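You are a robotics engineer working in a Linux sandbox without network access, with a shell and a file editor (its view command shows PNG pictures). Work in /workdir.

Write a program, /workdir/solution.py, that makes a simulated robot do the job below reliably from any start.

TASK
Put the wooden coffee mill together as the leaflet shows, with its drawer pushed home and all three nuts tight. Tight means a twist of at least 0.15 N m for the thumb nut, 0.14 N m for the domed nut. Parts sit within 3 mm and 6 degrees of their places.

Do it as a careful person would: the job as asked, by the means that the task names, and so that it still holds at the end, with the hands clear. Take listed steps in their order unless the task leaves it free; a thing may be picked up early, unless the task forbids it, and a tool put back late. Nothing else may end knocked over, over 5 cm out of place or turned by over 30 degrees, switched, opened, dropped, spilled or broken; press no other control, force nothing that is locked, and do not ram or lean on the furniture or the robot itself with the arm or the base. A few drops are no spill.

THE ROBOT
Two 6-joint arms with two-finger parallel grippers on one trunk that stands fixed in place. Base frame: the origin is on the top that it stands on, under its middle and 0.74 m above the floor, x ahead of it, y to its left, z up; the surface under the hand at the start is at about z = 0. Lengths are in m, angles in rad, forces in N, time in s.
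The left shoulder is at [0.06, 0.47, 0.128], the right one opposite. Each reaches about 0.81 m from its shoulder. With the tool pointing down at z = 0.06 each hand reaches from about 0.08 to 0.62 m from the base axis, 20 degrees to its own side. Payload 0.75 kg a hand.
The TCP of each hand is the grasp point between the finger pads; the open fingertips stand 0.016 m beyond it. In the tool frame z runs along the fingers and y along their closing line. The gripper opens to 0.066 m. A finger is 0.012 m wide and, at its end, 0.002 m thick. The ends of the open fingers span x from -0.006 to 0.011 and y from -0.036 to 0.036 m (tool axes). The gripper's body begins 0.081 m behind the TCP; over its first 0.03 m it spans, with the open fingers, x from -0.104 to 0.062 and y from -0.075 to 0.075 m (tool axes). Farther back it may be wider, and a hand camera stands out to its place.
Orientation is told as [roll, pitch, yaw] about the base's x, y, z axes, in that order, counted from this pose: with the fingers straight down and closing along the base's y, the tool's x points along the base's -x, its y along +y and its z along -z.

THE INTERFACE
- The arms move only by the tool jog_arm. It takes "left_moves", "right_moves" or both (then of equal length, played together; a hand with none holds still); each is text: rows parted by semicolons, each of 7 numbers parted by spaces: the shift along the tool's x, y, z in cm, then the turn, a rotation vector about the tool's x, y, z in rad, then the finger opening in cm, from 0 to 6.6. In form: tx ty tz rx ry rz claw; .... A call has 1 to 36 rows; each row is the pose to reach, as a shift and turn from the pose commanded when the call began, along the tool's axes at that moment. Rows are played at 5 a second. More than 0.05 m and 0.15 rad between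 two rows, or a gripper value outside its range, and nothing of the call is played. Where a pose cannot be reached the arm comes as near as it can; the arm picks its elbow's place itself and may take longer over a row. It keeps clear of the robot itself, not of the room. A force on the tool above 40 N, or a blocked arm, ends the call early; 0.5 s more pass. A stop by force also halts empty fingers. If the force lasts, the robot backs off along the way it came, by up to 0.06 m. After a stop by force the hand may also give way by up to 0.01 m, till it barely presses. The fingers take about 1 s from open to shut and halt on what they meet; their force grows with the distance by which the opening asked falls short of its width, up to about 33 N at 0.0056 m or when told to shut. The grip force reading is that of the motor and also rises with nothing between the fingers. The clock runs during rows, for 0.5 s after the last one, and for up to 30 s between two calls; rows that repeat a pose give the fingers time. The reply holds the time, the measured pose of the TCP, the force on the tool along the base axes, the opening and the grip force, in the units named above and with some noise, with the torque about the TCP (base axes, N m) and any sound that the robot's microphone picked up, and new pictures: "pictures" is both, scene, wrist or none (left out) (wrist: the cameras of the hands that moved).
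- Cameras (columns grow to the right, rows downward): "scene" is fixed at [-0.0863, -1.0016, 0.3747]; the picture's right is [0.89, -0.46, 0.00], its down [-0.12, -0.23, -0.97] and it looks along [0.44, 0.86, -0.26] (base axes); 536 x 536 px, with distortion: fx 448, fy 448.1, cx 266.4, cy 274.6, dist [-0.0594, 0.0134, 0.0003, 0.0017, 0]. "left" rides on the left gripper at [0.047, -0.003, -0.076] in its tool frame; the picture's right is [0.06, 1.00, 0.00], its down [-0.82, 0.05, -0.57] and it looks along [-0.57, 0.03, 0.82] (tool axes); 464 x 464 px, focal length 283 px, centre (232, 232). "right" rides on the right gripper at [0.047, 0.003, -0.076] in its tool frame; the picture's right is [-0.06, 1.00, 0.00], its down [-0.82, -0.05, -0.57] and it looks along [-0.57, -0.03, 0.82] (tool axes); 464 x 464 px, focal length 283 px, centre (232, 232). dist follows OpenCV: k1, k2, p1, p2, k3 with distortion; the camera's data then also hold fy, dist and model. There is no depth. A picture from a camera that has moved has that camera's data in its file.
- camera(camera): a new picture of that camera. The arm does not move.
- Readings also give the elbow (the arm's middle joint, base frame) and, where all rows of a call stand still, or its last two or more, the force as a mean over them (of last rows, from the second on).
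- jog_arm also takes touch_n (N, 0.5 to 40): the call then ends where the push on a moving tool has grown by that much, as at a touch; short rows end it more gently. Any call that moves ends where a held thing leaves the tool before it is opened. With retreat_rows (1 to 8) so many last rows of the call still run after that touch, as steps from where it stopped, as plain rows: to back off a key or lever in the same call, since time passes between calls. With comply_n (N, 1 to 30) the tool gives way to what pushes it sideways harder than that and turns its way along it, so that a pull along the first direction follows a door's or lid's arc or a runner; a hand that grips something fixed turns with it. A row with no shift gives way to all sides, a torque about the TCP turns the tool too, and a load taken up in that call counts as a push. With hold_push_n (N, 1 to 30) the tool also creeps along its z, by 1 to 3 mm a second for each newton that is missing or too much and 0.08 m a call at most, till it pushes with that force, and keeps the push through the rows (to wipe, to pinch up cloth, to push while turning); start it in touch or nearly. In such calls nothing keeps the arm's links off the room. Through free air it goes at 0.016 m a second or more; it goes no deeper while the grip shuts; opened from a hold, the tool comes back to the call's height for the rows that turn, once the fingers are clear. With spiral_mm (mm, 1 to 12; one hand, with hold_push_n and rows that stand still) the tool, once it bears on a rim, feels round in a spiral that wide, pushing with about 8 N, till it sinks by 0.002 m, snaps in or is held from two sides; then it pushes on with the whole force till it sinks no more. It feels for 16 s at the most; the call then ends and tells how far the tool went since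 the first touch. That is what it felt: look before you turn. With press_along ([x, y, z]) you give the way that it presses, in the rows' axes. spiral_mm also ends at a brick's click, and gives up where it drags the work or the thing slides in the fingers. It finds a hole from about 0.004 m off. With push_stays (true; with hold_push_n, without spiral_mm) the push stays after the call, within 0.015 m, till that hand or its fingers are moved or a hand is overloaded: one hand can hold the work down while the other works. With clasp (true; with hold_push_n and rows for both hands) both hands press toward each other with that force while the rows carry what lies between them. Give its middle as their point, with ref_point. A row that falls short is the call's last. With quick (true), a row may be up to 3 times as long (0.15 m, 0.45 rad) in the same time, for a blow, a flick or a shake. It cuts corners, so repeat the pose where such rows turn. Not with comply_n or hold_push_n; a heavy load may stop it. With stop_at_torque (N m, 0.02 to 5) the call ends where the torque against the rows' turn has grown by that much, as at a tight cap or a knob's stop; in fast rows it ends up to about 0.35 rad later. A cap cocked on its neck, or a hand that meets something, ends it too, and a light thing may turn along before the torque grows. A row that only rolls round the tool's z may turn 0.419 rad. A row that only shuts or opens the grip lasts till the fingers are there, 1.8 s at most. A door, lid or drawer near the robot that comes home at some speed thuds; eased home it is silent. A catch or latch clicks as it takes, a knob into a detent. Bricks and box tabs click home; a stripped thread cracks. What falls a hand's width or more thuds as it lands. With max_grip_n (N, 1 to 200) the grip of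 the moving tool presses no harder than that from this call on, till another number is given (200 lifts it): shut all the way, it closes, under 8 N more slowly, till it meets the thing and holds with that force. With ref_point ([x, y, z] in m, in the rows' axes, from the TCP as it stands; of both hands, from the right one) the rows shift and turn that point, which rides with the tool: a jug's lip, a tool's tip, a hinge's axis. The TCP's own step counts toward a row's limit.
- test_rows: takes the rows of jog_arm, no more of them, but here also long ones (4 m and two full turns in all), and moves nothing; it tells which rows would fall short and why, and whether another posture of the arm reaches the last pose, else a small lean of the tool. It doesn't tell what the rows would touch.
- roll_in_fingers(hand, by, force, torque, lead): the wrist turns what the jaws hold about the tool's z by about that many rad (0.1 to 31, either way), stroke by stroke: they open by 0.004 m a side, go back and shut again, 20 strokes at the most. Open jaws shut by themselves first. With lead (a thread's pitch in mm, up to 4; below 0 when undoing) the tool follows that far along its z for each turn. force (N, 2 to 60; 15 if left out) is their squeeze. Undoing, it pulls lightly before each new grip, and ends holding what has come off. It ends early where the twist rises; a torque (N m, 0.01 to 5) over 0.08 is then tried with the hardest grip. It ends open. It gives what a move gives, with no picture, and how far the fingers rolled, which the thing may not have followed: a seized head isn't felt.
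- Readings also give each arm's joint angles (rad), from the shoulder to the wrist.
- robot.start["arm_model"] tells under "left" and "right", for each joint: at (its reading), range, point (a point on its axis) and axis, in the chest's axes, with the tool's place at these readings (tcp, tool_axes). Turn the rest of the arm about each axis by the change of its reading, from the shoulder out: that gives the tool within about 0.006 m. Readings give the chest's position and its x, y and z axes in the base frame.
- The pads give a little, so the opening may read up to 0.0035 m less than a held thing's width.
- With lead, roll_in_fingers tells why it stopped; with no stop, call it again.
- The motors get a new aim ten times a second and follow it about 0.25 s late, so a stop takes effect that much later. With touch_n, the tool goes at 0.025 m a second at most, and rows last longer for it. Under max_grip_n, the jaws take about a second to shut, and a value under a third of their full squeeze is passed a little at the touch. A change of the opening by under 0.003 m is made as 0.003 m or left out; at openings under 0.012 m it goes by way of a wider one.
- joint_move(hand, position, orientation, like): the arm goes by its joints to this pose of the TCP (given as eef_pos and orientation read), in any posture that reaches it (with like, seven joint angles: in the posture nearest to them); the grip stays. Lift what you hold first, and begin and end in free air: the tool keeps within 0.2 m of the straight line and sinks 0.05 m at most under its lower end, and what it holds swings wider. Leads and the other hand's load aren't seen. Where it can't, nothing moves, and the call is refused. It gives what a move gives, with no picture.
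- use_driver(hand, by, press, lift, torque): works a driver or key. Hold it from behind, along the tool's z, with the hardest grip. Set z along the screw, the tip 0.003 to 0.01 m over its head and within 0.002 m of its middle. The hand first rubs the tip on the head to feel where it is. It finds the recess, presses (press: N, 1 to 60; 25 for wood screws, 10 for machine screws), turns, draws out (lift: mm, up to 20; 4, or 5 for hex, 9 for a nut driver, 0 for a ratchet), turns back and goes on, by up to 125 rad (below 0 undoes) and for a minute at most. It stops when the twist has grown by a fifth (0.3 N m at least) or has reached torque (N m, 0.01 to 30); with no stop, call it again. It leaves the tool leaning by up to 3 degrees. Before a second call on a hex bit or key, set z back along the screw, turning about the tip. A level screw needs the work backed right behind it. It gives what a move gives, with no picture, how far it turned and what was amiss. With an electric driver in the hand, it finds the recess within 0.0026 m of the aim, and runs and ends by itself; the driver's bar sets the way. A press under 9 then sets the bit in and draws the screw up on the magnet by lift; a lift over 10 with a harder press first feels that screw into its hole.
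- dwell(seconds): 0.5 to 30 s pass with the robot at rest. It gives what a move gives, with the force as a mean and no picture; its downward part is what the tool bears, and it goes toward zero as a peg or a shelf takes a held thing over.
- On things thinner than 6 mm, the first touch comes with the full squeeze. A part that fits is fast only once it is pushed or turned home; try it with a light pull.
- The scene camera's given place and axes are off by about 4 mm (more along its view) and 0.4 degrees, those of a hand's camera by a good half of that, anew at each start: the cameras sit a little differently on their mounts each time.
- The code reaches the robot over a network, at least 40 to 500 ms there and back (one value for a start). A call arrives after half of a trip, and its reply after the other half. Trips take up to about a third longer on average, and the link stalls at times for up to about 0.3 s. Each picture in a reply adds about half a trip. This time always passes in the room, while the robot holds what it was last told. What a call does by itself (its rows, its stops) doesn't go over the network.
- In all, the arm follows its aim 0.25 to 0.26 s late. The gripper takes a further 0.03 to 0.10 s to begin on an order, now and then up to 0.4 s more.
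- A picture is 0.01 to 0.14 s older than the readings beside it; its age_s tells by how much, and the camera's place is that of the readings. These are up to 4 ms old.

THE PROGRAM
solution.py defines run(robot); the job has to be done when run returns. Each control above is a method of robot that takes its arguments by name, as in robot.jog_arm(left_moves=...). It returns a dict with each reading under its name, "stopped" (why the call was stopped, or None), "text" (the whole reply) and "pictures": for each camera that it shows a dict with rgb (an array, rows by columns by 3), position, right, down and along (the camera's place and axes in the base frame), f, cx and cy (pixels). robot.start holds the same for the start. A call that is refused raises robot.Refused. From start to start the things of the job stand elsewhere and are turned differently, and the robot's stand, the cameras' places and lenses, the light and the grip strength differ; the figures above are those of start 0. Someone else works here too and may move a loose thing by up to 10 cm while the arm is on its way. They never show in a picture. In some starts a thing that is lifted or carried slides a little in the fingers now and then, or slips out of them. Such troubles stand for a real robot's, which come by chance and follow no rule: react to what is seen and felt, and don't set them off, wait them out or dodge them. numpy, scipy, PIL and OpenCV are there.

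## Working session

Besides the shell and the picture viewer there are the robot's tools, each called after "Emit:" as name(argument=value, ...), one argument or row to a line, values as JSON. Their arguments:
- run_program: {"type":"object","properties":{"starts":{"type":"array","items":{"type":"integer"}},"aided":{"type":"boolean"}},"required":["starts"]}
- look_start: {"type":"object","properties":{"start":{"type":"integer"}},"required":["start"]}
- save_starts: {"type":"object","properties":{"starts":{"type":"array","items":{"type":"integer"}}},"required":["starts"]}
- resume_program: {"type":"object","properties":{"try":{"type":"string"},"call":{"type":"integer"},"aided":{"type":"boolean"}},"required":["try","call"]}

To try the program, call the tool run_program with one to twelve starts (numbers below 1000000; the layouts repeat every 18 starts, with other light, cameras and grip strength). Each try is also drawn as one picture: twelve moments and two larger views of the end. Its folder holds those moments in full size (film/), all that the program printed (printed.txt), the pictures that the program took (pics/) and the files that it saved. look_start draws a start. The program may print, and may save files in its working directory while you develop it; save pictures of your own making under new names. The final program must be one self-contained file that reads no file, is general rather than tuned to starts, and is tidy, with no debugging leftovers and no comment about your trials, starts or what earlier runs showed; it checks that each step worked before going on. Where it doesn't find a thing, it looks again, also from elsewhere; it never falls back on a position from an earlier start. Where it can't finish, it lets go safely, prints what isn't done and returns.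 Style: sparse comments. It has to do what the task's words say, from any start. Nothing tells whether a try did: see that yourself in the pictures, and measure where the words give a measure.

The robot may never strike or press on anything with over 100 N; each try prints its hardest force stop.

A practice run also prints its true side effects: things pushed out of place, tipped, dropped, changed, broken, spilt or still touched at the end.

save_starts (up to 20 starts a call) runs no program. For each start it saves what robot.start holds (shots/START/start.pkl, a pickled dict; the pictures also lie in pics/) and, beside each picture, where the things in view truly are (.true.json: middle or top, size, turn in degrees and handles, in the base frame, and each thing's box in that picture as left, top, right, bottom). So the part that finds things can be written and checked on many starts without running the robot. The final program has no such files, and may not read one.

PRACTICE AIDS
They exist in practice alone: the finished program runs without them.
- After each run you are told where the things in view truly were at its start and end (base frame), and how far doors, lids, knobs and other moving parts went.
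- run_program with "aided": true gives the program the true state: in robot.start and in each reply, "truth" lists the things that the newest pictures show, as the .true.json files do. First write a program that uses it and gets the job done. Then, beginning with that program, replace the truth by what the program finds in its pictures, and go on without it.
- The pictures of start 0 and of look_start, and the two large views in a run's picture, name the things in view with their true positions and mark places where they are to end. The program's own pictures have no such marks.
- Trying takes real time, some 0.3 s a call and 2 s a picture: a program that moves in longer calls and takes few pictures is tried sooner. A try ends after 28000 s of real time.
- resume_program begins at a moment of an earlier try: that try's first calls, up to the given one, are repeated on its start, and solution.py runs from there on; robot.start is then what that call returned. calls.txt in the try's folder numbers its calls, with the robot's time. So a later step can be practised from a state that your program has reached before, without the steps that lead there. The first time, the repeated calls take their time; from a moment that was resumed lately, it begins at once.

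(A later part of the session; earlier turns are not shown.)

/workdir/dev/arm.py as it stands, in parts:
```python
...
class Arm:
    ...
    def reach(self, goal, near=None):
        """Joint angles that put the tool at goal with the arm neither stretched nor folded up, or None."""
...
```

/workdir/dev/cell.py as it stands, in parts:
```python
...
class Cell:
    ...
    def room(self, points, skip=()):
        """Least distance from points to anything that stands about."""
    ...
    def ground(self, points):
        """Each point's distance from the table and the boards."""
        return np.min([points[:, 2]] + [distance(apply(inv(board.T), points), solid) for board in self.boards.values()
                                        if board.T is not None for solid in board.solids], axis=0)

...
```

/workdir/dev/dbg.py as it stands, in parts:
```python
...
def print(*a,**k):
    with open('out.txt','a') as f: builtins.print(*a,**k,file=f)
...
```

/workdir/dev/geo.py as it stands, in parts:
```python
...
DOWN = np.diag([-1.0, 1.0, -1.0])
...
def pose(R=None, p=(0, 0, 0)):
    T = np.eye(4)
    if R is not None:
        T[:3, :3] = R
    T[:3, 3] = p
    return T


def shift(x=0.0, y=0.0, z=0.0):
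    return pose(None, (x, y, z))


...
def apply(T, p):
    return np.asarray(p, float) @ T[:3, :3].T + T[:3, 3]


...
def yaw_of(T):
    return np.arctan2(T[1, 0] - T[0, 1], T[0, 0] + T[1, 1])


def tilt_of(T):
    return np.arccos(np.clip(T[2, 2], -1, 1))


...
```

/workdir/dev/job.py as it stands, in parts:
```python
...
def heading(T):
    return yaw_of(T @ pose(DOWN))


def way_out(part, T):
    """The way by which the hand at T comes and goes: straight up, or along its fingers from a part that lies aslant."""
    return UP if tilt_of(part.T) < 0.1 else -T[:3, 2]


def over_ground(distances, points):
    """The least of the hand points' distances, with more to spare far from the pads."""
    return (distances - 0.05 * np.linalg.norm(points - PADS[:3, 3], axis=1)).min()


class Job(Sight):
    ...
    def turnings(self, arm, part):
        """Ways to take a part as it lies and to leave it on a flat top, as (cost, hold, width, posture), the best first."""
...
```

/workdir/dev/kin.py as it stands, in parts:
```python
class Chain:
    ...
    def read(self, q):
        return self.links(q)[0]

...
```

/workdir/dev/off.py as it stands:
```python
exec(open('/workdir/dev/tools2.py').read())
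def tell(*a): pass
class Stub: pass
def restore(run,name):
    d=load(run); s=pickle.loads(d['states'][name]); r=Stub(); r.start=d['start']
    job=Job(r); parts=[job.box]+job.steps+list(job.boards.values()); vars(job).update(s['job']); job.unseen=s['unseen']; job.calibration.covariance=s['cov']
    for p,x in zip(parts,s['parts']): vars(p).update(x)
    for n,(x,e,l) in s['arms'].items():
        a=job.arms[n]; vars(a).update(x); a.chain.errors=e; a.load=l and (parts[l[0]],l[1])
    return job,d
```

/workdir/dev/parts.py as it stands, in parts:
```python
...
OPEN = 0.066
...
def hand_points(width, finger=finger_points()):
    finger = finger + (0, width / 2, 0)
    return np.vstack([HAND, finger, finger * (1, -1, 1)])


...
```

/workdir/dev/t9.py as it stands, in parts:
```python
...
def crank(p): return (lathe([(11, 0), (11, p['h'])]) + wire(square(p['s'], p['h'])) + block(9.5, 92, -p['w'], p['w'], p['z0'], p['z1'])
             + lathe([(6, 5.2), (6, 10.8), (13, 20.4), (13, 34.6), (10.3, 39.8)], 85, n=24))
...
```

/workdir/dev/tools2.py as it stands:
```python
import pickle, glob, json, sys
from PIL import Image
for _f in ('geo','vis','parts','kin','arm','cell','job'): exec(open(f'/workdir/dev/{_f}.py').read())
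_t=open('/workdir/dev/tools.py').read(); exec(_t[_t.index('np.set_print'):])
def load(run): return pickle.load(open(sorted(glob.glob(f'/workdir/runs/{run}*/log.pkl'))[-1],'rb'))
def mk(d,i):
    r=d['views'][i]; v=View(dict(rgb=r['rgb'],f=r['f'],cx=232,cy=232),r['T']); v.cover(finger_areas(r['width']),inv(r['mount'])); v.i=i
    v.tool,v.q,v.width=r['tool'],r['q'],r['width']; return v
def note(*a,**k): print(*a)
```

Emit:
run_program(
  starts=[136,137,138,139],
  aided=true,
)

```text
start 136: the program ran to its end; ended at 3182 s after 1349 calls; force stops 0; side effects: boxmill wheel was dropped, not set down; boxmill ring was dropped, not set down; boxmill drawer was dropped, not set down; picture: runs/046_start136/film.png
truly, at the start (base frame, m): mill box middle [0.265, -0.102, 0.077], turned -121.0 degrees; grounds drawer middle [0.282, 0.316, 0.031], turned -107.0 degrees; burr ring middle [0.397, 0.297, 0.027], turned -107.0 degrees; burr shaft middle [0.354, 0.205, 0.075], turned -107.0 degrees; brass hopper middle [0.215, 0.195, 0.027], turned -107.0 degrees; shaft bridge middle [0.418, -0.357, 0.026], turned -91.0 degrees; notched collar middle [0.296, -0.445, 0.015], turned -91.0 degrees; mill crank middle [0.34, -0.349, 0.04], turned -91.0 degrees; domed nut middle [0.237, -0.394, 0.02], turned -91.0 degrees; thumb nut middle [0.249, -0.274, 0.016], turned -91.0 degrees; thumb nut middle [0.248, -0.334, 0.016], turned -91.0 degrees; mill fittings board middle [0.328, -0.355, 0.011], turned -91.0 degrees; mill parts board middle [0.303, 0.242, 0.012], turned -107.0 degrees; box mill leaflet middle [0.614, -0.397, 0.133], turned -86.0 degrees
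truly, at the end (base frame, m): mill box middle [0.249, -0.09, 0.077], turned -123.0 degrees; grounds drawer middle [0.233, -0.079, 0.031], turned -123.0 degrees; burr ring middle [0.25, -0.091, 0.092], turned -165.0 degrees; burr shaft middle [0.25, -0.092, 0.117], turned -42.0 degrees; brass hopper middle [0.251, -0.091, 0.116], turned -165.0 degrees; shaft bridge middle [0.25, -0.092, 0.138], turned -124.0 degrees; notched collar middle [0.249, -0.093, 0.154], turned -39.0 degrees; mill crank middle [0.226, -0.129, 0.177], turned -122.0 degrees; domed nut middle [0.249, -0.093, 0.179], turned 119.0 degrees; thumb nut middle [0.223, -0.133, 0.147], turned -85.0 degrees; thumb nut middle [0.277, -0.049, 0.147], turned 158.0 degrees; mill fittings board middle [0.328, -0.355, 0.011], turned -91.0 degrees; mill parts board middle [0.302, 0.242, 0.012], turned -107.0 degrees; box mill leaflet middle [0.614, -0.397, 0.133], turned -86.0 degrees

start 137: the program ran to its end; ended at 2982 s after 1237 calls; force stops 0; side effects: boxmill shaft was dropped, not set down; boxmill wheel was dropped, not set down; boxmill drawer was dropped, not set down; boxmill ring was dropped, not set down; picture: runs/046_start137/film.png
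truly, at the start (base frame, m): mill box middle [0.271, -0.033, 0.077], turned -71.0 degrees; grounds drawer middle [0.276, 0.304, 0.031], turned -90.0 degrees; burr ring middle [0.392, 0.319, 0.027], turned -90.0 degrees; burr shaft middle [0.376, 0.219, 0.075], turned -90.0 degrees; brass hopper middle [0.246, 0.169, 0.027], turned -90.0 degrees; shaft bridge middle [0.418, -0.334, 0.026], turned -86.0 degrees; notched collar middle [0.305, -0.433, 0.015], turned -86.0 degrees; mill crank middle [0.34, -0.334, 0.04], turned -86.0 degrees; domed nut middle [0.241, -0.387, 0.02], turned -86.0 degrees; thumb nut middle [0.243, -0.267, 0.016], turned -86.0 degrees; thumb nut middle [0.247, -0.327, 0.016], turned -86.0 degrees; mill parts board middle [0.316, 0.239, 0.012], turned -90.0 degrees; mill fittings board middle [0.328, -0.341, 0.011], turned -86.0 degrees; box mill leaflet middle [0.623, -0.385, 0.133], turned -85.0 degrees
truly, at the end (base frame, m): mill box middle [0.257, -0.045, 0.077], turned -90.0 degrees; grounds drawer middle [0.237, -0.046, 0.031], turned -90.0 degrees; burr ring middle [0.259, -0.045, 0.092], turned -126.0 degrees; burr shaft middle [0.258, -0.046, 0.117], turned -99.0 degrees; brass hopper middle [0.259, -0.045, 0.116], turned -146.0 degrees; shaft bridge middle [0.258, -0.046, 0.138], turned 89.0 degrees; notched collar middle [0.258, -0.046, 0.154], turned -104.0 degrees; mill crank middle [0.259, -0.09, 0.178], turned -89.0 degrees; domed nut middle [0.258, -0.047, 0.178], turned 34.0 degrees; thumb nut middle [0.258, -0.095, 0.147], turned -81.0 degrees; thumb nut middle [0.258, 0.005, 0.147], turned -8.0 degrees; mill fittings board middle [0.328, -0.341, 0.011], turned -86.0 degrees; mill parts board middle [0.316, 0.239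, 0.012], turned -90.0 degrees; box mill leaflet middle [0.623, -0.385, 0.133], turned -85.0 degrees

start 138: the program ran to its end; ended at 1331 s after 512 calls; force stops 0; side effects: boxmill drawer was dropped, not set down; boxmill shaft was dropped, not set down; boxmill ring was dropped, not set down; picture: runs/046_start138/film.png
truly, at the start (base frame, m): mill box middle [0.227, -0.046, 0.077], turned -72.0 degrees; grounds drawer middle [0.273, 0.272, 0.031], turned -90.0 degrees; burr ring middle [0.389, 0.287, 0.027], turned -90.0 degrees; burr shaft middle [0.374, 0.187, 0.075], turned -90.0 degrees; shaft bridge middle [0.415, -0.332, 0.026], turned -90.0 degrees; notched collar middle [0.295, -0.421, 0.015], turned -90.0 degrees; mill crank middle [0.337, -0.325, 0.04], turned -90.0 degrees; domed nut middle [0.235, -0.371, 0.02], turned -90.0 degrees; thumb nut middle [0.245, -0.251, 0.016], turned -90.0 degrees; thumb nut middle [0.245, -0.311, 0.016], turned -90.0 degrees; box mill leaflet middle [0.604, -0.401, 0.133], turned -98.0 degrees; mill fittings board middle [0.325, -0.332, 0.011], turned -90.0 degrees; mill parts board middle [0.314, 0.207, 0.012], turned -90.0 degrees
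truly, at the end (base frame, m): mill box middle [0.265, -0.068, 0.077], turned -72.0 degrees; grounds drawer middle [0.246, -0.073, 0.031], turned -72.0 degrees; burr ring middle [0.266, -0.068, 0.092], turned 162.0 degrees; burr shaft middle [0.217, 0.007, 0.01], turned -78.0 degrees; brass hopper middle [0.243, 0.137, 0.027], turned -90.0 degrees; shaft bridge middle [0.415, -0.332, 0.026], turned -90.0 degrees; notched collar middle [0.295, -0.421, 0.015], turned -90.0 degrees; mill crank middle [0.337, -0.325, 0.04], turned -90.0 degrees; domed nut middle [0.235, -0.371, 0.02], turned -90.0 degrees; thumb nut middle [0.245, -0.251, 0.016], turned -90.0 degrees; thumb nut middle [0.245, -0.311, 0.016], turned -90.0 degrees; mill fittings board middle [0.325, -0.332, 0.011], turned -90.0 degrees; mill parts board middle [0.313, 0.207, 0.012], turned -90.0 degrees; box mill leaflet middle [0.604, -0.401, 0.133], turned -98.0 degrees

start 139: the program ran to its end; ended at 2048 s after 823 calls; force stops 0; side effects: boxmill drawer was dropped, not set down; boxmill hopper was dropped, not set down; boxmill ring was dropped, not set down; boxmill bridge was dropped, not set down; picture: runs/046_start139/film.png
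truly, at the start (base frame, m): mill box middle [0.243, -0.061, 0.077], turned -63.0 degrees; grounds drawer middle [0.279, 0.27, 0.031], turned -90.0 degrees; burr ring middle [0.395, 0.285, 0.027], turned -90.0 degrees; burr shaft middle [0.38, 0.185, 0.075], turned -90.0 degrees; brass hopper middle [0.249, 0.135, 0.027], turned -90.0 degrees; shaft bridge middle [0.415, -0.33, 0.026], turned -90.0 degrees; notched collar middle [0.295, -0.42, 0.015], turned -90.0 degrees; mill crank middle [0.337, -0.324, 0.04], turned -90.0 degrees; domed nut middle [0.235, -0.37, 0.02], turned -90.0 degrees; thumb nut middle [0.245, -0.25, 0.016], turned -90.0 degrees; thumb nut middle [0.245, -0.31, 0.016], turned -90.0 degrees; mill fittings board middle [0.325, -0.33, 0.011], turned -90.0 degrees; mill parts board middle [0.32, 0.205, 0.012], turned -90.0 degrees; box mill leaflet middle [0.612, -0.407, 0.133], turned -93.0 degrees
truly, at the end (base frame, m): mill box middle [0.275, -0.04, 0.077], turned -67.0 degrees; grounds drawer middle [0.256, -0.047, 0.031], turned -67.0 degrees; burr ring middle [0.277, -0.04, 0.092], turned -114.0 degrees; burr shaft middle [0.276, -0.04, 0.117], turned 103.0 degrees; brass hopper middle [0.278, -0.04, 0.116], turned -79.0 degrees; shaft bridge middle [0.277, -0.04, 0.138], turned -67.0 degrees; notched collar middle [0.361, -0.3, 0.02], turned -83.0 degrees; mill crank middle [0.336, -0.324, 0.04], turned -90.0 degrees; domed nut middle [0.235, -0.37, 0.02], turned -90.0 degrees; thumb nut middle [0.257, 0.006, 0.147], turned 70.0 degrees; thumb nut middle [0.296, -0.086, 0.147], turned -85.0 degrees; mill fittings board middle [0.325, -0.33, 0.011], turned -90.0 degrees; mill parts board middle [0.32, 0.205, 0.012], turned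 -90.0 degrees; box mill leaflet middle [0.612, -0.407, 0.133], turned -93.0 degrees
```

```bash
cd /workdir; ./q 046 | cut -c1-190
```

```text
## 046_start136
   off off
[94] jog_arm NOTE heard: thud
DROP drawer row 20 of 31 [0.204 0.041 0.188]
Trouble with the drawer: dropped.
   grounds drawer [-115 -94 21] -5/0
[106] scan drawer [0.2108 0.1501] 0.68 0.68 0.42 0.41 0.40
[112] inspect drawer 3 0.64/0.64 1219.0 tilt 0 [227. 65. 22.]
   grounds drawer [-115 -94 21] -5/0
   in out43.7 out-0.1 |148 ring
[161] jog_arm NOTE heard: thud
DROP burr ring row 9 of 20 [0.396 0.222 0.157]
Trouble with the burr ring: dropped.
   burr ring [-361 -45 27] 2/0
[173] scan burr ring [0.3832 0.2123] 0.74 0.65 0.50 0.48 0.45
[179] inspect burr ring 3 0.72/0.72 835.0 tilt 0 [397. 253. 27.]
   burr ring [-361 -45 27] 2/0
   |179 ring |179 ring s-0.8 |211 shaft
DROP burr shaft row 3 of 11 [0.33 0.135 0.079]
Trouble with the burr shaft: dropped.
   burr shaft [-168 -38 16] 163/102
[238] scan burr shaft [0.3135 0.131 ] 0.56 0.52 0.50 0.49 0.43
[244] inspect burr shaft 3 0.52/0.58 461.0 tilt 101 [306. 83. 14.]
   burr shaft [-168 -38 16] 163/102
[244] turn over burr shaft cost 0.19 width 0.0112 tilts [101. 95.] leans [5. 5.] [0.2911 0.2319 0.0261]
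   slid
[268] inspect burr shaft 3 0.62/0.65 432.0 tilt 96 [335. 278. 22.]
   burr shaft [-352 -108 20] 24/97
   |268 shaft |268 shaft s-1.1 |304 hopper
DROP hopper row 4 of 11 [0.247 0.113 0.114]
Trouble with the hopper: dropped.
   brass hopper [-162 -132 25] 3/20
[331] scan hopper [0.244 0.1176] 0.39 0.38 0.37 0.34 0.34
[337] inspect hopper 3 0.30/0.65 1425.0 tilt 21 [221. 124. 24.]
   brass hopper [-162 -132 25] 3/20
   |337 hopper |337 hopper s-0.6 |365 bridge
DROP bridge row 5 of 15 [ 0.406 -0.302 0.13 ]
Trouble with the bridge: dropped.
   shaft bridge [135 260 26] 25/0
[389] scan bridge [ 0.3849 -0.2813] 0.66 0.66 0.54 0.50 0.44
[395] inspect bridge 3 0.73/0.73 756.0 tilt 0 [ 413. -330. 26.]
   shaft bridge [135 260 26] 25/0
   |395 bridge |395 bridge s-0.4 |427 thumb
[439] jog_arm NOTE heard: thud
DROP thumb nut row 7 of 13 [ 0.268 -0.235 0.143]
Trouble with the thumb nut: dropped.
   thumb nut [166 94 16] 29/0; thumb nut2 [104 77 11] 102/90
[449] inspect thumb nut 3 0.38/0.42 53.0 tilt 90 [291. -28. 106.]
[457] scan thumb nut [ 0.25 -0.2356] 0.71 0.69 0.64 0.61 0.55
[463] inspect thumb nut 3 0.65/0.65 249.0 tilt 90 [ 270. -211. 11.]
   thumb nut [166 94 16] 29/0; thumb nut2 [104 77 11] 102/90
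[463] turn over thumb nut cost 0.84 width 0.022 tilts [90. 15.] leans [30. 45.] [ 0.273 -0.3337 0.0127]
[490] inspect thumb nut 3 0.68/0.67 279.0 tilt 0 [ 273. -334. 16.]
   thumb nut [166 94 16] 29/0; thumb nut2 [209 142 16] 125/180
   |490 thumb |490 thumb |504 thumb s-0.2 rd-22.1 .1 rd-44.9 .1 rd-67.7 .1 rd-90.4 .1
Trouble with the thumb nut: the thumb nut does not come tight.
   thumb nut [161 95 16] 30/0; thumb nut2 [201 144 16] 257/180
[716] inspect thumb nut 3 0.68/0.67 280.0 tilt 0 [ 273. -334. 16.]
   thumb nut [161 95 16] 30/0; thumb nut2 [201 144 16] 257/180
[716] turn over thumb nut cost 2.40 width 0.022 tilts [180. 85.] leans [40. 55.] [ 0.2856 -0.3347 0.0209]
[740] inspect thumb nut 3 0.72/0.71 247.0 tilt 90 [ 293. -334. 21.]
   thumb nut [161 95 16] 30/0; thumb nut2 [192 161 21] 209/90
[740] turn over thumb nut cost 0.88 width 0.022 tilts [90. 30.] leans [10. 50.] [ 0.2896 -0.3574 0.0155]
[765] inspect thumb nut 3 0.64/0.64 281.0 tilt 0 [ 290. -358. 16.]
   thumb nut [161 95 16] 30/0; thumb nut2 [215 171 16] 257/0
   |765 thumb |765 thumb |779 thumb settle2 s5.0 rd-0.0 .1! .22 .22! |855 thumb
DROP thumb nut row 3 of 11 [ 0.255 -0.271 0.11 ]
Trouble with the thumb nut: dropped.
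   thumb nut [158 99 16] 29/0; thumb nut2 [-50 1 147] 281/0
[880] scan thumb nut [ 0.252 -0.2379] 0.66 0.61 0.52 0.51 0.49
[886] inspect thumb nut 3 0.68/0.69 315.0 tilt 0 [ 254. -274. 16.]
   thumb nut [158 99 16] 29/0; thumb nut2 [-50 1 147] 281/0
   |886 thumb |886 thumb |899 thumb s0.5 rd-0.1 .1! .22! |968 collar
[980] jog_arm NOTE heard: thud
DROP collar row 14 of 17 [ 0.27 -0.158 0.188]
Trouble with the collar: dropped.
[990] inspect collar 3 0.32/0.30 436.0 tilt 0 [256. -80. 154.]
[998] scan collar [ 0.2674 -0.2831] 0.68 0.66 0.59 0.57 0.57
[1004] inspect collar 3 0.65/0.64 454.0 tilt 0 [ 266. -212. 5.]
[1004] turn over collar cost 0.70 width 0.035 tilts [0. 5.] leans [10. 5.] [ 0.2908 -0.3549 0.0116]
[1029] inspect collar 3 0.67/0.67 451.0 tilt 0 [ 291. -354. 15.]
   notched collar [202 176 15] 73/180
   |1029 collar |1031 collar s-1.7 |1063 crank
[1075] jog_arm NOTE heard: thud
DROP crank row 4 of 10 [ 0.312 -0.193 0.126]
Trouble with the crank: dropped.
   mill crank [62 71 12] -49/90
[1087] scan crank [ 0.2819 -0.255 ] 0.66 0.52 0.51 0.44 0.39
[1093] inspect crank 3 0.60/0.60 713.0 tilt 90 [ 279. -180. 13.]
   mill crank [62 71 12] -49/90
[1093] turn over crank cost 1.58 width 0.011 tilts [90. 50.] leans [30. 40.] [ 0.3352 -0.3542 0.0492]
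[1118] inspect crank 3 0.42/0.63 663.0 tilt 73 [ 301. -325. 25.]
   mill crank [172 169 24] 301/73
[1118] turn over crank cost 0.47 width 0.026 tilts [73. 0.] leans [13. 60.] [ 0.2824 -0.3567 0.01 ]
[1145] inspect crank 3 0.66/0.66 691.0 tilt 0 [ 272. -314. 30.]
   mill crank [177 139 30] 228/0
   |1145 crank |1145 crank s-0.6 |1180 domed
[1193] jog_arm NOTE heard: thud
DROP domed nut row 8 of 12 [ 0.271 -0.183 0.168]
Trouble with the domed nut: dropped.
   domed nut [88 92 10] 39/0
[1206] inspect domed nut 3 0.30/0.41 270.0 tilt 16 [251. -91. 173.]
[1214] scan domed nut [ 0.2381 -0.2557] 0.60 0.60 0.59 0.58 0.56
[1220] inspect domed nut 3 0.59/0.62 283.0 tilt 0 [ 283. -213. 10.]
   domed nut [88 92 10] 39/0
[1220] turn over domed nut cost 0.52 width 0.022 tilts [0. 0.] leans [10. 10.] [ 0.2912 -0.3548 0.01 ]
[1243] inspect domed nut 3 0.60/0.60 288.0 tilt 0 [ 291. -354. 20.]
   domed nut [202 176 20] -8/0
   |1243 domed |1246 domed |1260 domed s3.6 rd-4.9 .1! .22! crank-115 crank1
   grip 25.7 END box [0.249, -0.09] -123/0; drawer [ -1 -19 31] 0/0; ring [ 0 1 92] -42/0; shaft [ 1 2 117] 81/1; hopper [ 0 2 116] -42/0; ridge [ 1 2 138] -1/0; collar [ 3 2 154] 84/179; cr
## 046_start137
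[82] jog_arm NOTE heard: thud
DROP drawer row 20 of 31 [ 0.231 -0.006 0.207]
Trouble with the drawer: dropped.
   grounds drawer [-221 -187 40] 44/90
[94] scan drawer [0.2154 0.1163] 0.35 0.33 0.33 0.33 0.31
[100] inspect drawer 3 0.30/0.33 946.0 tilt 90 [279. 78. 53.]
[106] inspect drawer 3 0.26/0.26 748.0 tilt 90 [236. 20. 43.]
[112] inspect drawer 3 0.31/0.31 1060.0 tilt 0 [241. 90. 22.]
[118] inspect drawer 3 0.30/0.30 1009.0 tilt 0 [240. 86. 22.]
[124] inspect drawer 3 0.31/0.32 826.0 tilt 90 [286. -23. 138.]
[132] scan drawer [0.32 0.24] 0.36 0.34 0.32 0.32 0.32
[138] inspect drawer 3 0.26/0.29 984.0 tilt 90 [395. 344. 53.]
[144] inspect drawer 3 0.34/0.34 812.0 tilt 90 [397. 257. 43.]
[150] inspect drawer 3 0.31/0.29 740.0 tilt 90 [416. 264. 43.]
[158] scan drawer [0.1761 0.0451] 0.48 0.41 0.35 0.35 0.31
[164] inspect drawer 3 0.46/0.65 1037.0 tilt 90 [ 28. 115. 39.]
   grounds drawer [-221 -187 40] 44/90
[164] turn over drawer cost 1.49 width 0.0365 tilts [90. 50.] leans [ 5. 40.] [0.2832 0.2408 0.042 ]
[175] jog_arm NOTE stopped in row 6 (left hand): the held thing left the tool
Trouble with the drawer: the drawer slipped out of the fingers.
   grounds drawer [-246 -241 21] 115/0
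[185] inspect drawer 3 0.30/0.30 896.0 tilt 90 [ -4. 103. 43.]
[191] scan drawer [0.0285 0.1182] 0.70 0.66 0.47 0.47 0.41
[197] inspect drawer 3 0.67/0.67 1179.0 tilt 0 [-32. 122. 22.]
   grounds drawer [-246 -241 21] 115/0
   off
Trouble with the drawer: the left fingers met something.
   grounds drawer [-246 -241 21] 115/0
[218] inspect drawer 3 0.67/0.68 1105.0 tilt 0 [-32. 122. 22.]
   grounds drawer [-246 -241 21] 115/0
   off off settle2.5 in out45.0 out0.2 |277 ring
[289] jog_arm NOTE heard: thud
DROP burr ring row 8 of 20 [0.396 0.267 0.156]
Trouble with the burr ring: dropped.
   burr ring [-328 146 27] -6/0
[301] scan burr ring [0.3827 0.2436] 0.77 0.58 0.50 0.45 0.44
[307] inspect burr ring 3 0.73/0.73 860.0 tilt 0 [398. 288. 27.]
   burr ring [-328 146 27] -6/0
   |307 ring |307 ring s-0.1 |340 shaft
[352] jog_arm NOTE heard: thud
DROP burr shaft row 9 of 17 [0.338 0.131 0.14 ]
Trouble with the burr shaft: dropped.
   burr shaft [-115 66 20] 88/97
[364] scan burr shaft [0.3255 0.1345] 0.59 0.56 0.53 0.49 0.48
[370] inspect burr shaft 3 0.51/0.58 466.0 tilt 95 [325. 73. 19.]
   burr shaft [-115 66 20] 88/97
[370] turn over burr shaft cost 0.17 width 0.027 tilts [95. 95.] leans [6. 5.] [0.3184 0.2326 0.0261]
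[395] inspect burr shaft 3 0.67/0.68 426.0 tilt 96 [363. 280. 20.]
   burr shaft [-321 110 20] 0/97
   |395 shaft |395 shaft settle2 s0.1 |433 hopper
DROP hopper row 3 of 9 [0.271 0.101 0.114]
Trouble with the hopper: dropped.
   brass hopper [-167 -1 27] -15/0
[462] scan hopper [0.2633 0.0969] 0.71 0.64 0.40 0.40 0.40
[468] inspect hopper 3 0.74/0.74 1574.0 tilt 0 [256. 122. 26.]
   brass hopper [-167 -1 27] -15/0
   |468 hopper |468 hopper settle3 s-0.9 |504 bridge
[518] jog_arm NOTE heard: thud
DROP bridge row 6 of 18 [ 0.419 -0.314 0.15 ]
Trouble with the bridge: dropped.
   shaft bridge [299 151 26] 2/0
[530] scan bridge [ 0.4014 -0.2803] 0.70 0.69 0.56 0.53 0.35
[536] inspect bridge 3 0.72/0.73 759.0 tilt 0 [ 420. -341. 26.]
   shaft bridge [299 151 26] 2/0
   |536 bridge |536 bridge settle2 s-0.1 |574 thumb
[589] jog_arm NOTE heard: thud
DROP thumb nut row 5 of 13 [ 0.28 -0.255 0.123]
Trouble with the thumb nut: dropped.
   thumb nut [223 -23 16] 2/0; thumb nut2 [239 -1 16] 19/0
[601] scan thumb nut [ 0.2666 -0.2433] 0.77 0.75 0.67 0.59 0.54
[607] inspect thumb nut 3 0.80/0.80 314.0 tilt 0 [ 267. -284. 16.]
   thumb nut [223 -23 16] 2/0; thumb nut2 [239 -1 16] 19/0
   |607 thumb |607 thumb settle2.5 s6.2 settle3 rd-0.3 .1! .22! |701 thumb
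DROP thumb nut row 4 of 11 [ 0.255 -0.241 0.115]
Trouble with the thumb nut: dropped.
   thumb nut [222 -18 16] 7/0; thumb nut2 [-50 2 147] 82/0
[727] scan thumb nut [ 0.2546 -0.2075] 0.78 0.77 0.54 0.52 0.51
[733] inspect thumb nut 3 0.18/0.16 244.0 tilt 90 [ 263. -250. 21.]
[739] inspect thumb nut 3 0.39/0.43 47.0 tilt 90 [274. 20. 106.]
[747] scan thumb nut [ 0.32 -0.33] 0.79 0.62 0.61 0.45 0.45
[753] inspect thumb nut 3 0.79/0.80 295.0 tilt 0 [ 337. -261. 16.]
   thumb nut [215 75 16] 4/0; thumb nut2 [-50 2 147] 82/0
   |753 thumb |753 thumb |766 thumb s5.7 rd-0.1 settle2 .1! .22! |836 collar
[852] jog_arm NOTE heard: thud
DROP collar row 12 of 18 [ 0.332 -0.188 0.169]
Trouble with the collar: dropped.
   notched collar [150 74 5] 23/0
[862] inspect collar 3 0.41/0.42 486.0 tilt 0 [262. -48. 164.]
[870] scan collar [ 0.2885 -0.2693] 0.78 0.75 0.73 0.69 0.64
[876] inspect collar 3 0.79/0.79 430.0 tilt 0 [ 333. -198. 5.]
   notched collar [150 74 5] 23/0
   |876 collar |878 collar s-1.9 |911 crank
DROP crank row 3 of 10 [ 0.338 -0.194 0.113]
Trouble with the crank: dropped.
   mill crank [137 6 14] -83/73
[937] scan crank [ 0.3145 -0.247 ] 0.55 0.49 0.44 0.42 0.41
[943] inspect crank 3 0.43/0.64 741.0 tilt 72 [ 266. -183. 14.]
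   mill crank [137 6 14] -83/73
[943] turn over crank cost 0.45 width 0.026 tilts [72. 0.] leans [22. 50.] [ 0.2967 -0.331 0.01 ]
[969] inspect crank 3 0.70/0.70 666.0 tilt 0 [ 264. -303. 30.]
   mill crank [256 5 30] 230/0
   |969 crank |969 crank settle2.5 s-0.5 |1007 domed
[1023] jog_arm NOTE heard: thud
DROP domed nut row 9 of 25 [ 0.241 -0.387 0.196]
Trouble with the domed nut: dropped.
   domed nut [340 -19 20] 0/0
[1038] scan domed nut [ 0.2552 -0.3586] 0.75 0.73 0.71 0.69 0.68
[1044] inspect domed nut 3 0.65/0.65 341.0 tilt 0 [ 239. -387. 20.]
   domed nut [340 -19 20] 0/0
   |1044 domed |1047 domed
[1057] jog_arm NOTE stopped in row 6 (right hand): the held thing left the tool
Trouble with the domed nut: the domed nut slipped out of the fingers.
   domed nut [340 -20 20] -5/0
[1070] inspect domed nut 3 0.64/0.64 307.0 tilt 0 [ 238. -387. 20.]
   domed nut [340 -20 20] -5/0
   |1070 domed |1073 domed settle2 |1091 domed s4.7 rd-5.2 .1 rd-5.6 .1! .22 .22 .21 .2! crank-147 crank1
   grip 33.0 END box [0.257, -0.045] -90/0; drawer [ 1 -20 31] 0/0; ring [ 0 2 92] -36/0; shaft [ 1 1 117] -9/1; hopper [ 0 2 116] -56/0; ridge [ 1 1 138] 179/0; collar [ 1 1 154] -14/1; cra
## 046_start138
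   off off
[96] jog_arm NOTE heard: thud
DROP drawer row 10 of 31 [0.282 0.222 0.199]
Trouble with the drawer: dropped.
   grounds drawer [-301 116 31] -17/0
[108] scan drawer [0.2717 0.1975] 0.54 0.48 0.44 0.41 0.34
[114] inspect drawer 3 0.55/0.54 1230.0 tilt 0 [275. 253. 32.]
   grounds drawer [-301 116 31] -17/0
   in out43.4 out0.7 |153 ring
[165] jog_arm NOTE heard: thud
DROP burr ring row 13 of 20 [0.343 0.123 0.171]
Trouble with the burr ring: dropped.
   burr ring [-177 153 27] -38/0
[177] scan burr ring [0.3349 0.1638] 0.67 0.54 0.43 0.39 0.38
[183] inspect burr ring 3 0.62/0.62 754.0 tilt 0 [356. 148. 27.]
   burr ring [-177 153 27] -38/0
   |183 ring |183 ring load0.51 s-1.0 |217 shaft
[230] jog_arm NOTE heard: thud
DROP burr shaft row 11 of 15 [0.281 0.045 0.143]
Trouble with the burr shaft: dropped.
   burr shaft [-90 -22 10] -6/96
[242] scan burr shaft [0.2982 0.0911] 0.58 0.54 0.50 0.48 0.46
[248] inspect burr shaft 3 0.49/0.50 448.0 tilt 96 [217. 6. 10.]
[254] inspect burr shaft 3 0.31/0.36 231.0 tilt 79 [ 278. -101. 111.]
[262] scan burr shaft [0.32 0.24] 0.34 0.33 0.32 0.32 0.31
[268] inspect burr shaft 3 0.25/0.25 298.0 tilt 96 [213. 113. 22.]
[274] inspect burr shaft 3 0.31/0.34 451.0 tilt 96 [171. 225. 20.]
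[282] scan burr shaft [0.1657 0.0116] 0.59 0.54 0.52 0.49 0.46
[288] scan burr shaft [0.4157 0.0116] 0.41 0.39 0.37 0.36 0.35
[292] inspect burr shaft 2 0.40/0.38 296.0 tilt 96 [328. -43. 22.]
Trouble with the burr shaft: the burr shaft is not to be seen.
   burr shaft [-86 -22 10] -6/97
[304] scan burr shaft [0.32 0.24] 0.33 0.32 0.31 0.30 0.29
[310] inspect burr shaft 3 0.30/0.33 442.0 tilt 96 [283. 343. 10.]
[316] inspect burr shaft 3 0.24/0.00 301.0 tilt 96 [215. 111. 22.]
[322] inspect burr shaft 3 0.34/0.36 195.0 tilt 96 [ 332. -134. 105.]
[330] scan burr shaft [0.1654 0.0121] 0.59 0.54 0.50 0.48 0.47
[336] inspect burr shaft 3 0.48/0.51 446.0 tilt 96 [217. 6. 10.]
[342] scan burr shaft [0.4154 0.0121] 0.42 0.41 0.39 0.36 0.33
[346] inspect burr shaft 2 0.40/0.40 301.0 tilt 96 [327. -43. 22.]
Trouble with the burr shaft: the burr shaft is not to be seen.
   burr shaft [-86 -22 10] -6/97
[358] scan burr shaft [0.32 0.24] 0.32 0.31 0.31 0.30 0.30
[364] inspect burr shaft 3 0.24/0.24 524.0 tilt 0 [237. 112. 75.]
[370] inspect burr shaft 3 0.31/0.35 441.0 tilt 90 [176. 208. 10.]
[376] inspect burr shaft 3 0.29/0.33 397.0 tilt 91 [270. 342. 9.]
[382] inspect burr shaft 3 0.31/0.32 204.0 tilt 96 [ 335. -134. 105.]
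[390] scan burr shaft [0.1656 0.0119] 0.61 0.55 0.54 0.49 0.49
[396] inspect burr shaft 3 0.49/0.52 434.0 tilt 96 [217. 6. 10.]
[402] scan burr shaft [0.4156 0.0119] 0.42 0.39 0.36 0.36 0.35
[406] inspect burr shaft 2 0.39/0.37 291.0 tilt 96 [326. -44. 20.]
Trouble with the burr shaft: the burr shaft is not to be seen.
   burr shaft [-86 -22 10] -6/97
[418] scan burr shaft [0.32 0.24] 0.32 0.30 0.30 0.29 0.29
[424] inspect burr shaft 3 0.24/0.29 251.0 tilt 96 [211. 103. 20.]
[430] inspect burr shaft 3 0.32/0.34 201.0 tilt 96 [ 333. -135. 105.]
[438] scan burr shaft [0.1655 0.0117] 0.62 0.56 0.53 0.51 0.48
[444] inspect burr shaft 3 0.49/0.50 445.0 tilt 96 [217. 6. 10.]
[450] scan burr shaft [0.4155 0.0117] 0.42 0.37 0.35 0.35 0.31
[454] inspect burr shaft 2 0.40/0.00 286.0 tilt 96 [326. -44. 22.]
Trouble with the burr shaft: the burr shaft is not to be seen.
   burr shaft [-86 -22 10] -6/97
[466] scan burr shaft [0.32 0.24] 0.32 0.31 0.30 0.30 0.30
[472] inspect burr shaft 3 0.28/0.33 264.0 tilt 97 [214. 101. 22.]
[478] inspect burr shaft 3 0.32/0.32 422.0 tilt 96 [175. 209. 10.]
[484] inspect burr shaft 3 0.31/0.31 258.0 tilt 96 [ 285. -131. 105.]
[492] scan burr shaft [0.1655 0.0119] 0.60 0.56 0.51 0.49 0.48
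[498] inspect burr shaft 3 0.48/0.51 451.0 tilt 96 [217. 6. 10.]
[504] scan burr shaft [0.4155 0.0119] 0.42 0.39 0.39 0.37 0.36
[508] inspect burr shaft 2 0.40/0.38 306.0 tilt 96 [327. -43. 22.]
Trouble with the burr shaft: the burr shaft is not to be seen.
   burr shaft [-86 -22 10] -6/97
Traceback (most recent call last):
<run_path>.Trouble: the burr shaft is not done
   grip 26.1 END box [0.265, -0.068] -72/0; shaft [-86 -22 10] -6/97
## 046_start139
   off off slid
[92] jog_arm NOTE heard: thud
DROP drawer row 9 of 31 [0.289 0.245 0.188]
Trouble with the drawer: dropped.
   grounds drawer [-270 148 31] -31/0
[104] scan drawer [0.2874 0.2079] 0.59 0.53 0.45 0.43 0.36
[110] inspect drawer 3 0.56/0.59 1252.0 tilt 0 [281. 270. 32.]
   grounds drawer [-270 148 31] -31/0
   in out41.7 out0.3 |146 ring
[162] jog_arm NOTE heard: thud
DROP burr ring row 8 of 19 [0.392 0.234 0.155]
Trouble with the burr ring: dropped.
   burr ring [-220 243 27] -28/0
[174] scan burr ring [0.3755 0.2141] 0.69 0.55 0.45 0.40 0.40
[180] inspect burr ring 3 0.15/0.16 592.0 tilt 125 [414. 247. 26.]
[186] inspect burr ring 3 0.35/0.38 407.0 tilt 125 [ 277. -104. 121.]
[194] scan burr ring [0.32 0.24] 0.71 0.62 0.44 0.41 0.40
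[200] inspect burr ring 3 0.67/0.68 921.0 tilt 0 [310. 230. 27.]
   burr ring [-224 148 27] -28/0
   |200 ring |200 ring s-0.6 |232 shaft
[246] jog_arm NOTE heard: thud
DROP burr shaft row 6 of 12 [0.325 0.098 0.103]
Trouble with the burr shaft: dropped.
   burr shaft [-15 117 15] -66/101
[258] scan burr shaft [0.328 0.119] 0.57 0.52 0.50 0.47 0.39
[264] inspect burr shaft 3 0.49/0.55 442.0 tilt 100 [372. 31. 15.]
   burr shaft [-15 117 15] -66/101
[264] turn over burr shaft cost 0.28 width 0.0112 tilts [100. 95.] leans [10. 5.] [0.3201 0.2007 0.0261]
   refind0.54 refind0.53 load0.45
[290] inspect burr shaft 3 0.58/0.60 431.0 tilt 96 [361. 252. 22.]
   burr shaft [-220 205 19] 166/96
   |290 shaft |290 shaft s0.0 |326 hopper slid
[339] jog_arm NOTE heard: thud
DROP hopper row 10 of 11 [ 0.219 -0.002 0.206]
Trouble with the hopper: dropped.
   brass hopper [-97 -26 17] -38/0
[349] inspect hopper 3 0.29/0.30 886.0 tilt 66 [274. -46. 126.]
[357] scan hopper [0.2362 0.0672] 0.67 0.57 0.36 0.36 0.35
[363] inspect hopper 3 0.67/0.66 1486.0 tilt 0 [207. 38. 16.]
   brass hopper [-97 -26 17] -38/0
   |363 hopper |363 hopper s0.3 |393 bridge
[405] jog_arm NOTE heard: thud
DROP bridge row 12 of 17 [ 0.366 -0.154 0.185]
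Trouble with the bridge: dropped.
   shaft bridge [183 32 11] -12/7
[415] inspect bridge 3 0.41/0.45 526.0 tilt 0 [230. -63. 98.]
[423] scan bridge [ 0.3566 -0.2013] 0.78 0.78 0.70 0.70 0.54
[429] inspect bridge 3 0.62/0.79 694.0 tilt 7 [ 384. -187. 11.]
   shaft bridge [183 32 11] -12/7
   |429 bridge |429 bridge s-0.3 |464 thumb
[479] jog_arm NOTE heard: thud
DROP thumb nut row 7 of 10 [ 0.247 -0.093 0.153]
Trouble with the thumb nut: dropped.
   thumb nut [148 -66 6] -6/0; thumb nut2 [ 234 -143 16] -26/0
[489] inspect thumb nut 3 0.37/0.34 242.0 tilt 0 [257. 0. 147.]
[497] scan thumb nut [ 0.2388 -0.1554] 0.72 0.58 0.56 0.44 0.44
[503] inspect thumb nut 3 0.72/0.72 301.0 tilt 0 [ 281. -199. 6.]
   thumb nut [148 -66 6] -6/0; thumb nut2 [ 234 -143 16] -26/0
   |503 thumb |503 thumb s5.0 rd-0.3 .1! .22 .22 .21! |609 thumb
DROP thumb nut row 2 of 11 [ 0.274 -0.264 0.084]
Trouble with the thumb nut: dropped.
   thumb nut [-50 1 147] 136/0; thumb nut2 [ 223 -118 16] -24/0
[635] scan thumb nut [ 0.2726 -0.2434] 0.75 0.72 0.61 0.53 0.49
[641] inspect thumb nut 3 0.76/0.76 319.0 tilt 0 [ 262. -290. 16.]
   thumb nut [-50 1 147] 136/0; thumb nut2 [ 223 -118 16] -24/0
   |641 thumb |641 thumb |656 thumb s-0.5 rd-0.0 .1! .22 .22 .21 .2! |749 collar
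DROP collar row 7 of 16 [ 0.349 -0.259 0.133]
Trouble with the collar: dropped.
   notched collar [273 -22 20] -16/20
[775] scan collar [ 0.3103 -0.2911] 0.50 0.49 0.47 0.47 0.47
[781] inspect collar 3 0.37/0.70 395.0 tilt 20 [ 364. -300. 21.]
   notched collar [273 -22 20] -16/20
Trouble with the collar: the collar lies where the fingers cannot take it.
   notched collar [273 -22 20] -16/20
[791] inspect collar 3 0.39/0.73 436.0 tilt 20 [ 364. -299. 21.]
   notched collar [273 -22 20] -16/20
Trouble with the collar: the collar lies where the fingers cannot take it.
   notched collar [273 -22 20] -16/20
[801] inspect collar 3 0.37/0.74 436.0 tilt 20 [ 364. -300. 21.]
   notched collar [273 -22 20] -16/20
Trouble with the collar: the collar lies where the fingers cannot take it.
   notched collar [273 -22 20] -16/20
[811] inspect collar 3 0.39/0.74 437.0 tilt 20 [ 364. -300. 21.]
   notched collar [273 -22 20] -16/20
Trouble with the collar: the collar lies where the fingers cannot take it.
   notched collar [273 -22 20] -16/20
[821] inspect collar 3 0.39/0.74 439.0 tilt 20 [ 365. -300. 21.]
   notched collar [273 -22 20] -16/20
Trouble with the collar: the collar lies where the fingers cannot take it.
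   notched collar [273 -22 20] -16/20
Traceback (most recent call last):
<run_path>.Trouble: the collar is not done
   grip 25.5 END box [0.275, -0.04] -67/0; collar [273 -22 20] -16/20
```

```bash
cd /workdir; grep "inspect collar\|inspect burr shaft" runs/046_start139/out.txt runs/046_start138/out.txt | sed -n '1,6p' | cut -c1-170; grep -n "inspect collar" runs/046_start139/out.txt | head -2; grep "STATE" runs/046_start139/out.txt | tail -2;  grep "STATE" runs/046_start138/out.txt | tail -1
```

```text
runs/046_start139/out.txt:[264] inspect burr shaft 3 0.49/0.55 442.0 tilt 100 [372.  31.  15.] <42 v89>
runs/046_start139/out.txt:[290] inspect burr shaft 3 0.58/0.60 431.0 tilt 96 [361. 252.  22.] <46 v95>
runs/046_start139/out.txt:[781] inspect collar 3 0.37/0.70 395.0 tilt 20 [ 364. -300.   21.] <135 v201>
runs/046_start139/out.txt:[791] inspect collar 3 0.39/0.73 436.0 tilt 20 [ 364. -299.   21.] <137 v205>
runs/046_start139/out.txt:[801] inspect collar 3 0.37/0.74 436.0 tilt 20 [ 364. -300.   21.] <139 v209>
runs/046_start139/out.txt:[811] inspect collar 3 0.39/0.74 437.0 tilt 20 [ 364. -300.   21.] <141 v213>
323:[781] inspect collar 3 0.37/0.70 395.0 tilt 20 [ 364. -300.   21.] <135 v201>
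328:[791] inspect collar 3 0.39/0.73 436.0 tilt 20 [ 364. -299.   21.] <137 v205>
== STATE done5 call 609 t None
== STATE done6 call 747 t None
== STATE done1 call 217 t None
```

```bash
cd /workdir; export OMP_NUM_THREADS=1; grep "\[248\] inspect" runs/046_start138/out.txt; n=$(grep "\[248\] inspect" runs/046_start138/out.txt | sed 's/.*<\([0-9]*\) v.*/\1/'); ./s 046_start138 c2 f$n; cp v/a.png v/b.png; ./s 046_start139 c2 f135 v202; python3 -c "
from PIL import Image
a,b=Image.open('v/a.png'),Image.open('v/b.png'); c=Image.new('RGB',(a.width+b.width//2+10,max(a.height,b.height))); c.paste(a,(0,0)); c.paste(b,(a.width,0)); c.save('v/a.png'); print(c.size)"
```

```text
[248] inspect burr shaft 3 0.49/0.50 448.0 tilt 96 [217.   6.  10.] <39 v80>
(1170, 464)
```

View /workdir/v/a.png

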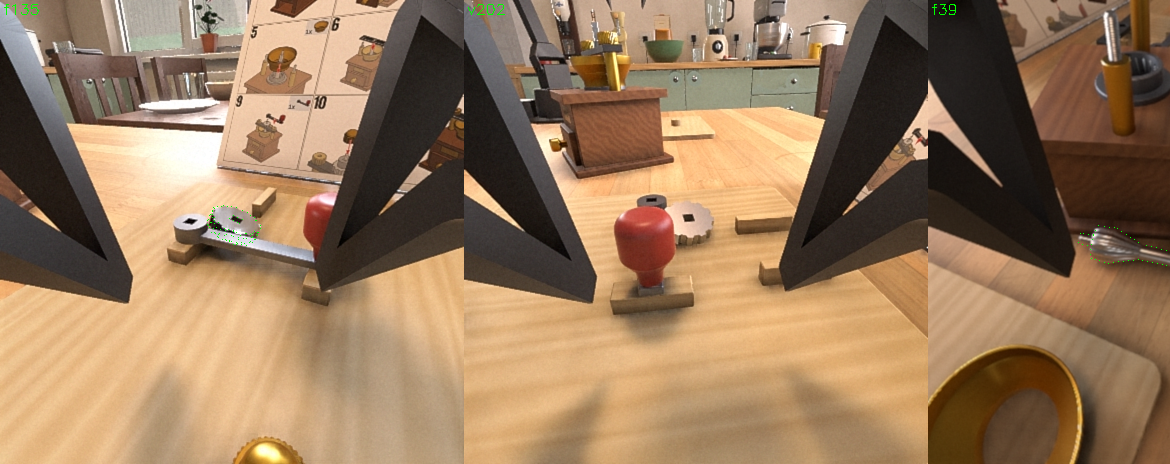

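```bash
cd /workdir; export OMP_NUM_THREADS=1; cat > dev/y4.py <<'E'
exec(open('/workdir/dev/off.py').read())
job,d=restore('046_start139','done6'); a=job.right; p=job.collar
p.T=d['shown'][135][1][0][1]; p.astray=True
print(p.T.round(3), job.crank.T[:3,3], np.degrees(yaw_of(job.crank.T)))
for gap in (0.016,0.008):
    rows=[]
    for cost,G,width,post in job.turnings(a,p):
        T=p.T@G; op=min(width+gap,OPEN); pts=hand_points(op); before=shift(*0.04*way_out(p,T))@T
        g=over_ground(job.ground(apply(T,pts)),pts); r=job.room(apply(T,pts),[p]); rb=job.room(apply(before,hand_points(OPEN)),[p])
        rows.append((min(g,r,rb),g,r,rb,cost,width,np.degrees(tilt_of(T@pose(DOWN))),np.degrees(heading(T)),T))
    rows.sort(key=lambda r:-r[0]); print(gap,len(rows))
    for r in rows[:8]:
        q=a.reach(r[-1]); print(np.round(np.array(r[:4])*1000,1),np.round(r[4:8],3),None if q is None else q.round(2))
E
python3 dev/y4.py
```

```text
[[ 0.985 -0.125  0.117  0.364]
 [ 0.157  0.934 -0.32  -0.298]
 [-0.069  0.334  0.94   0.016]
 [ 0.     0.     0.     1.   ]] [ 0.3384 -0.2743  0.02  ] -89.1165645398559
0.016 600
[-0.5  1.1 -0.5 34. ] [ 0.667  0.035 13.965 70.682] [ 0.47  0.31  1.85  0.07  1.22 -0.85]
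[-0.6  1.7 -0.6 11.4] [  0.823   0.035  16.936 140.526] [ 0.64  0.05  2.25 -0.33  0.63 -1.63]
[-0.9  0.7 -0.9 35.2] [ 0.572  0.035 14.066 69.533] [ 0.4   0.24  1.96  0.21  1.08 -0.99]
[-0.9  4.7 -0.9 32.5] [  0.583   0.035   3.994 -80.927] [ 0.51  0.21  1.99 -0.02  1.03  1.88]
[-0.9  4.4 -0.9 34. ] [ 0.495  0.035  3.994 99.073] [ 0.52  0.22  1.98 -0.02  1.03 -1.25]
[-1.   1.5 -1.  14.4] [  0.508   0.035   6.221 -52.708] [ 0.52  0.12  2.13 -0.04  0.8   1.41]
[-1.1 -0.6 -1.1 30.6] [ 0.75   0.035 19.715 71.841] [ 0.53  0.4   1.74 -0.04  1.37 -0.76]
[-1.1  0.5 -1.1 36.2] [   0.749    0.035   19.929 -111.626] [0.31 0.18 2.08 0.4  0.96 1.96]
0.008 600
[ 0.6  0.6  1.  28.5] [ 0.738  0.035 18.666 56.291] [ 0.43  0.36  1.8   0.13  1.29 -0.66]
[ 0.5  1.   0.5 36.1] [   0.953    0.035   16.601 -125.166] [0.37 0.26 1.95 0.24 1.12 2.37]
[ 0.1  0.1  0.8 15.5] [ 0.823  0.035 24.811 57.768] [ 0.48  0.45  1.67  0.05  1.46 -0.59]
[ 0.1  0.5  0.1 36.2] [   0.862    0.035   19.929 -126.626] [0.31 0.18 2.08 0.4  0.96 2.22]
[ 0.   0.   0.8 33.6] [   1.011    0.035   18.666 -123.709] [0.42 0.34 1.82 0.13 1.28 2.47]
[ 0.   0.   1.7 37.2] [ 0.677  0.035 19.195 40.038] [ 0.36  0.29  1.92  0.28  1.15 -0.54]
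[-0.   0.9 -0.  36.1] [ 0.631  0.035 16.601 54.834] [ 0.38  0.27  1.93  0.24  1.12 -0.76]
[-0.2 -0.2  1.8 31.8] [   0.96     0.035   19.929 -141.626] [0.31 0.18 2.08 0.4  0.96 2.48]
```

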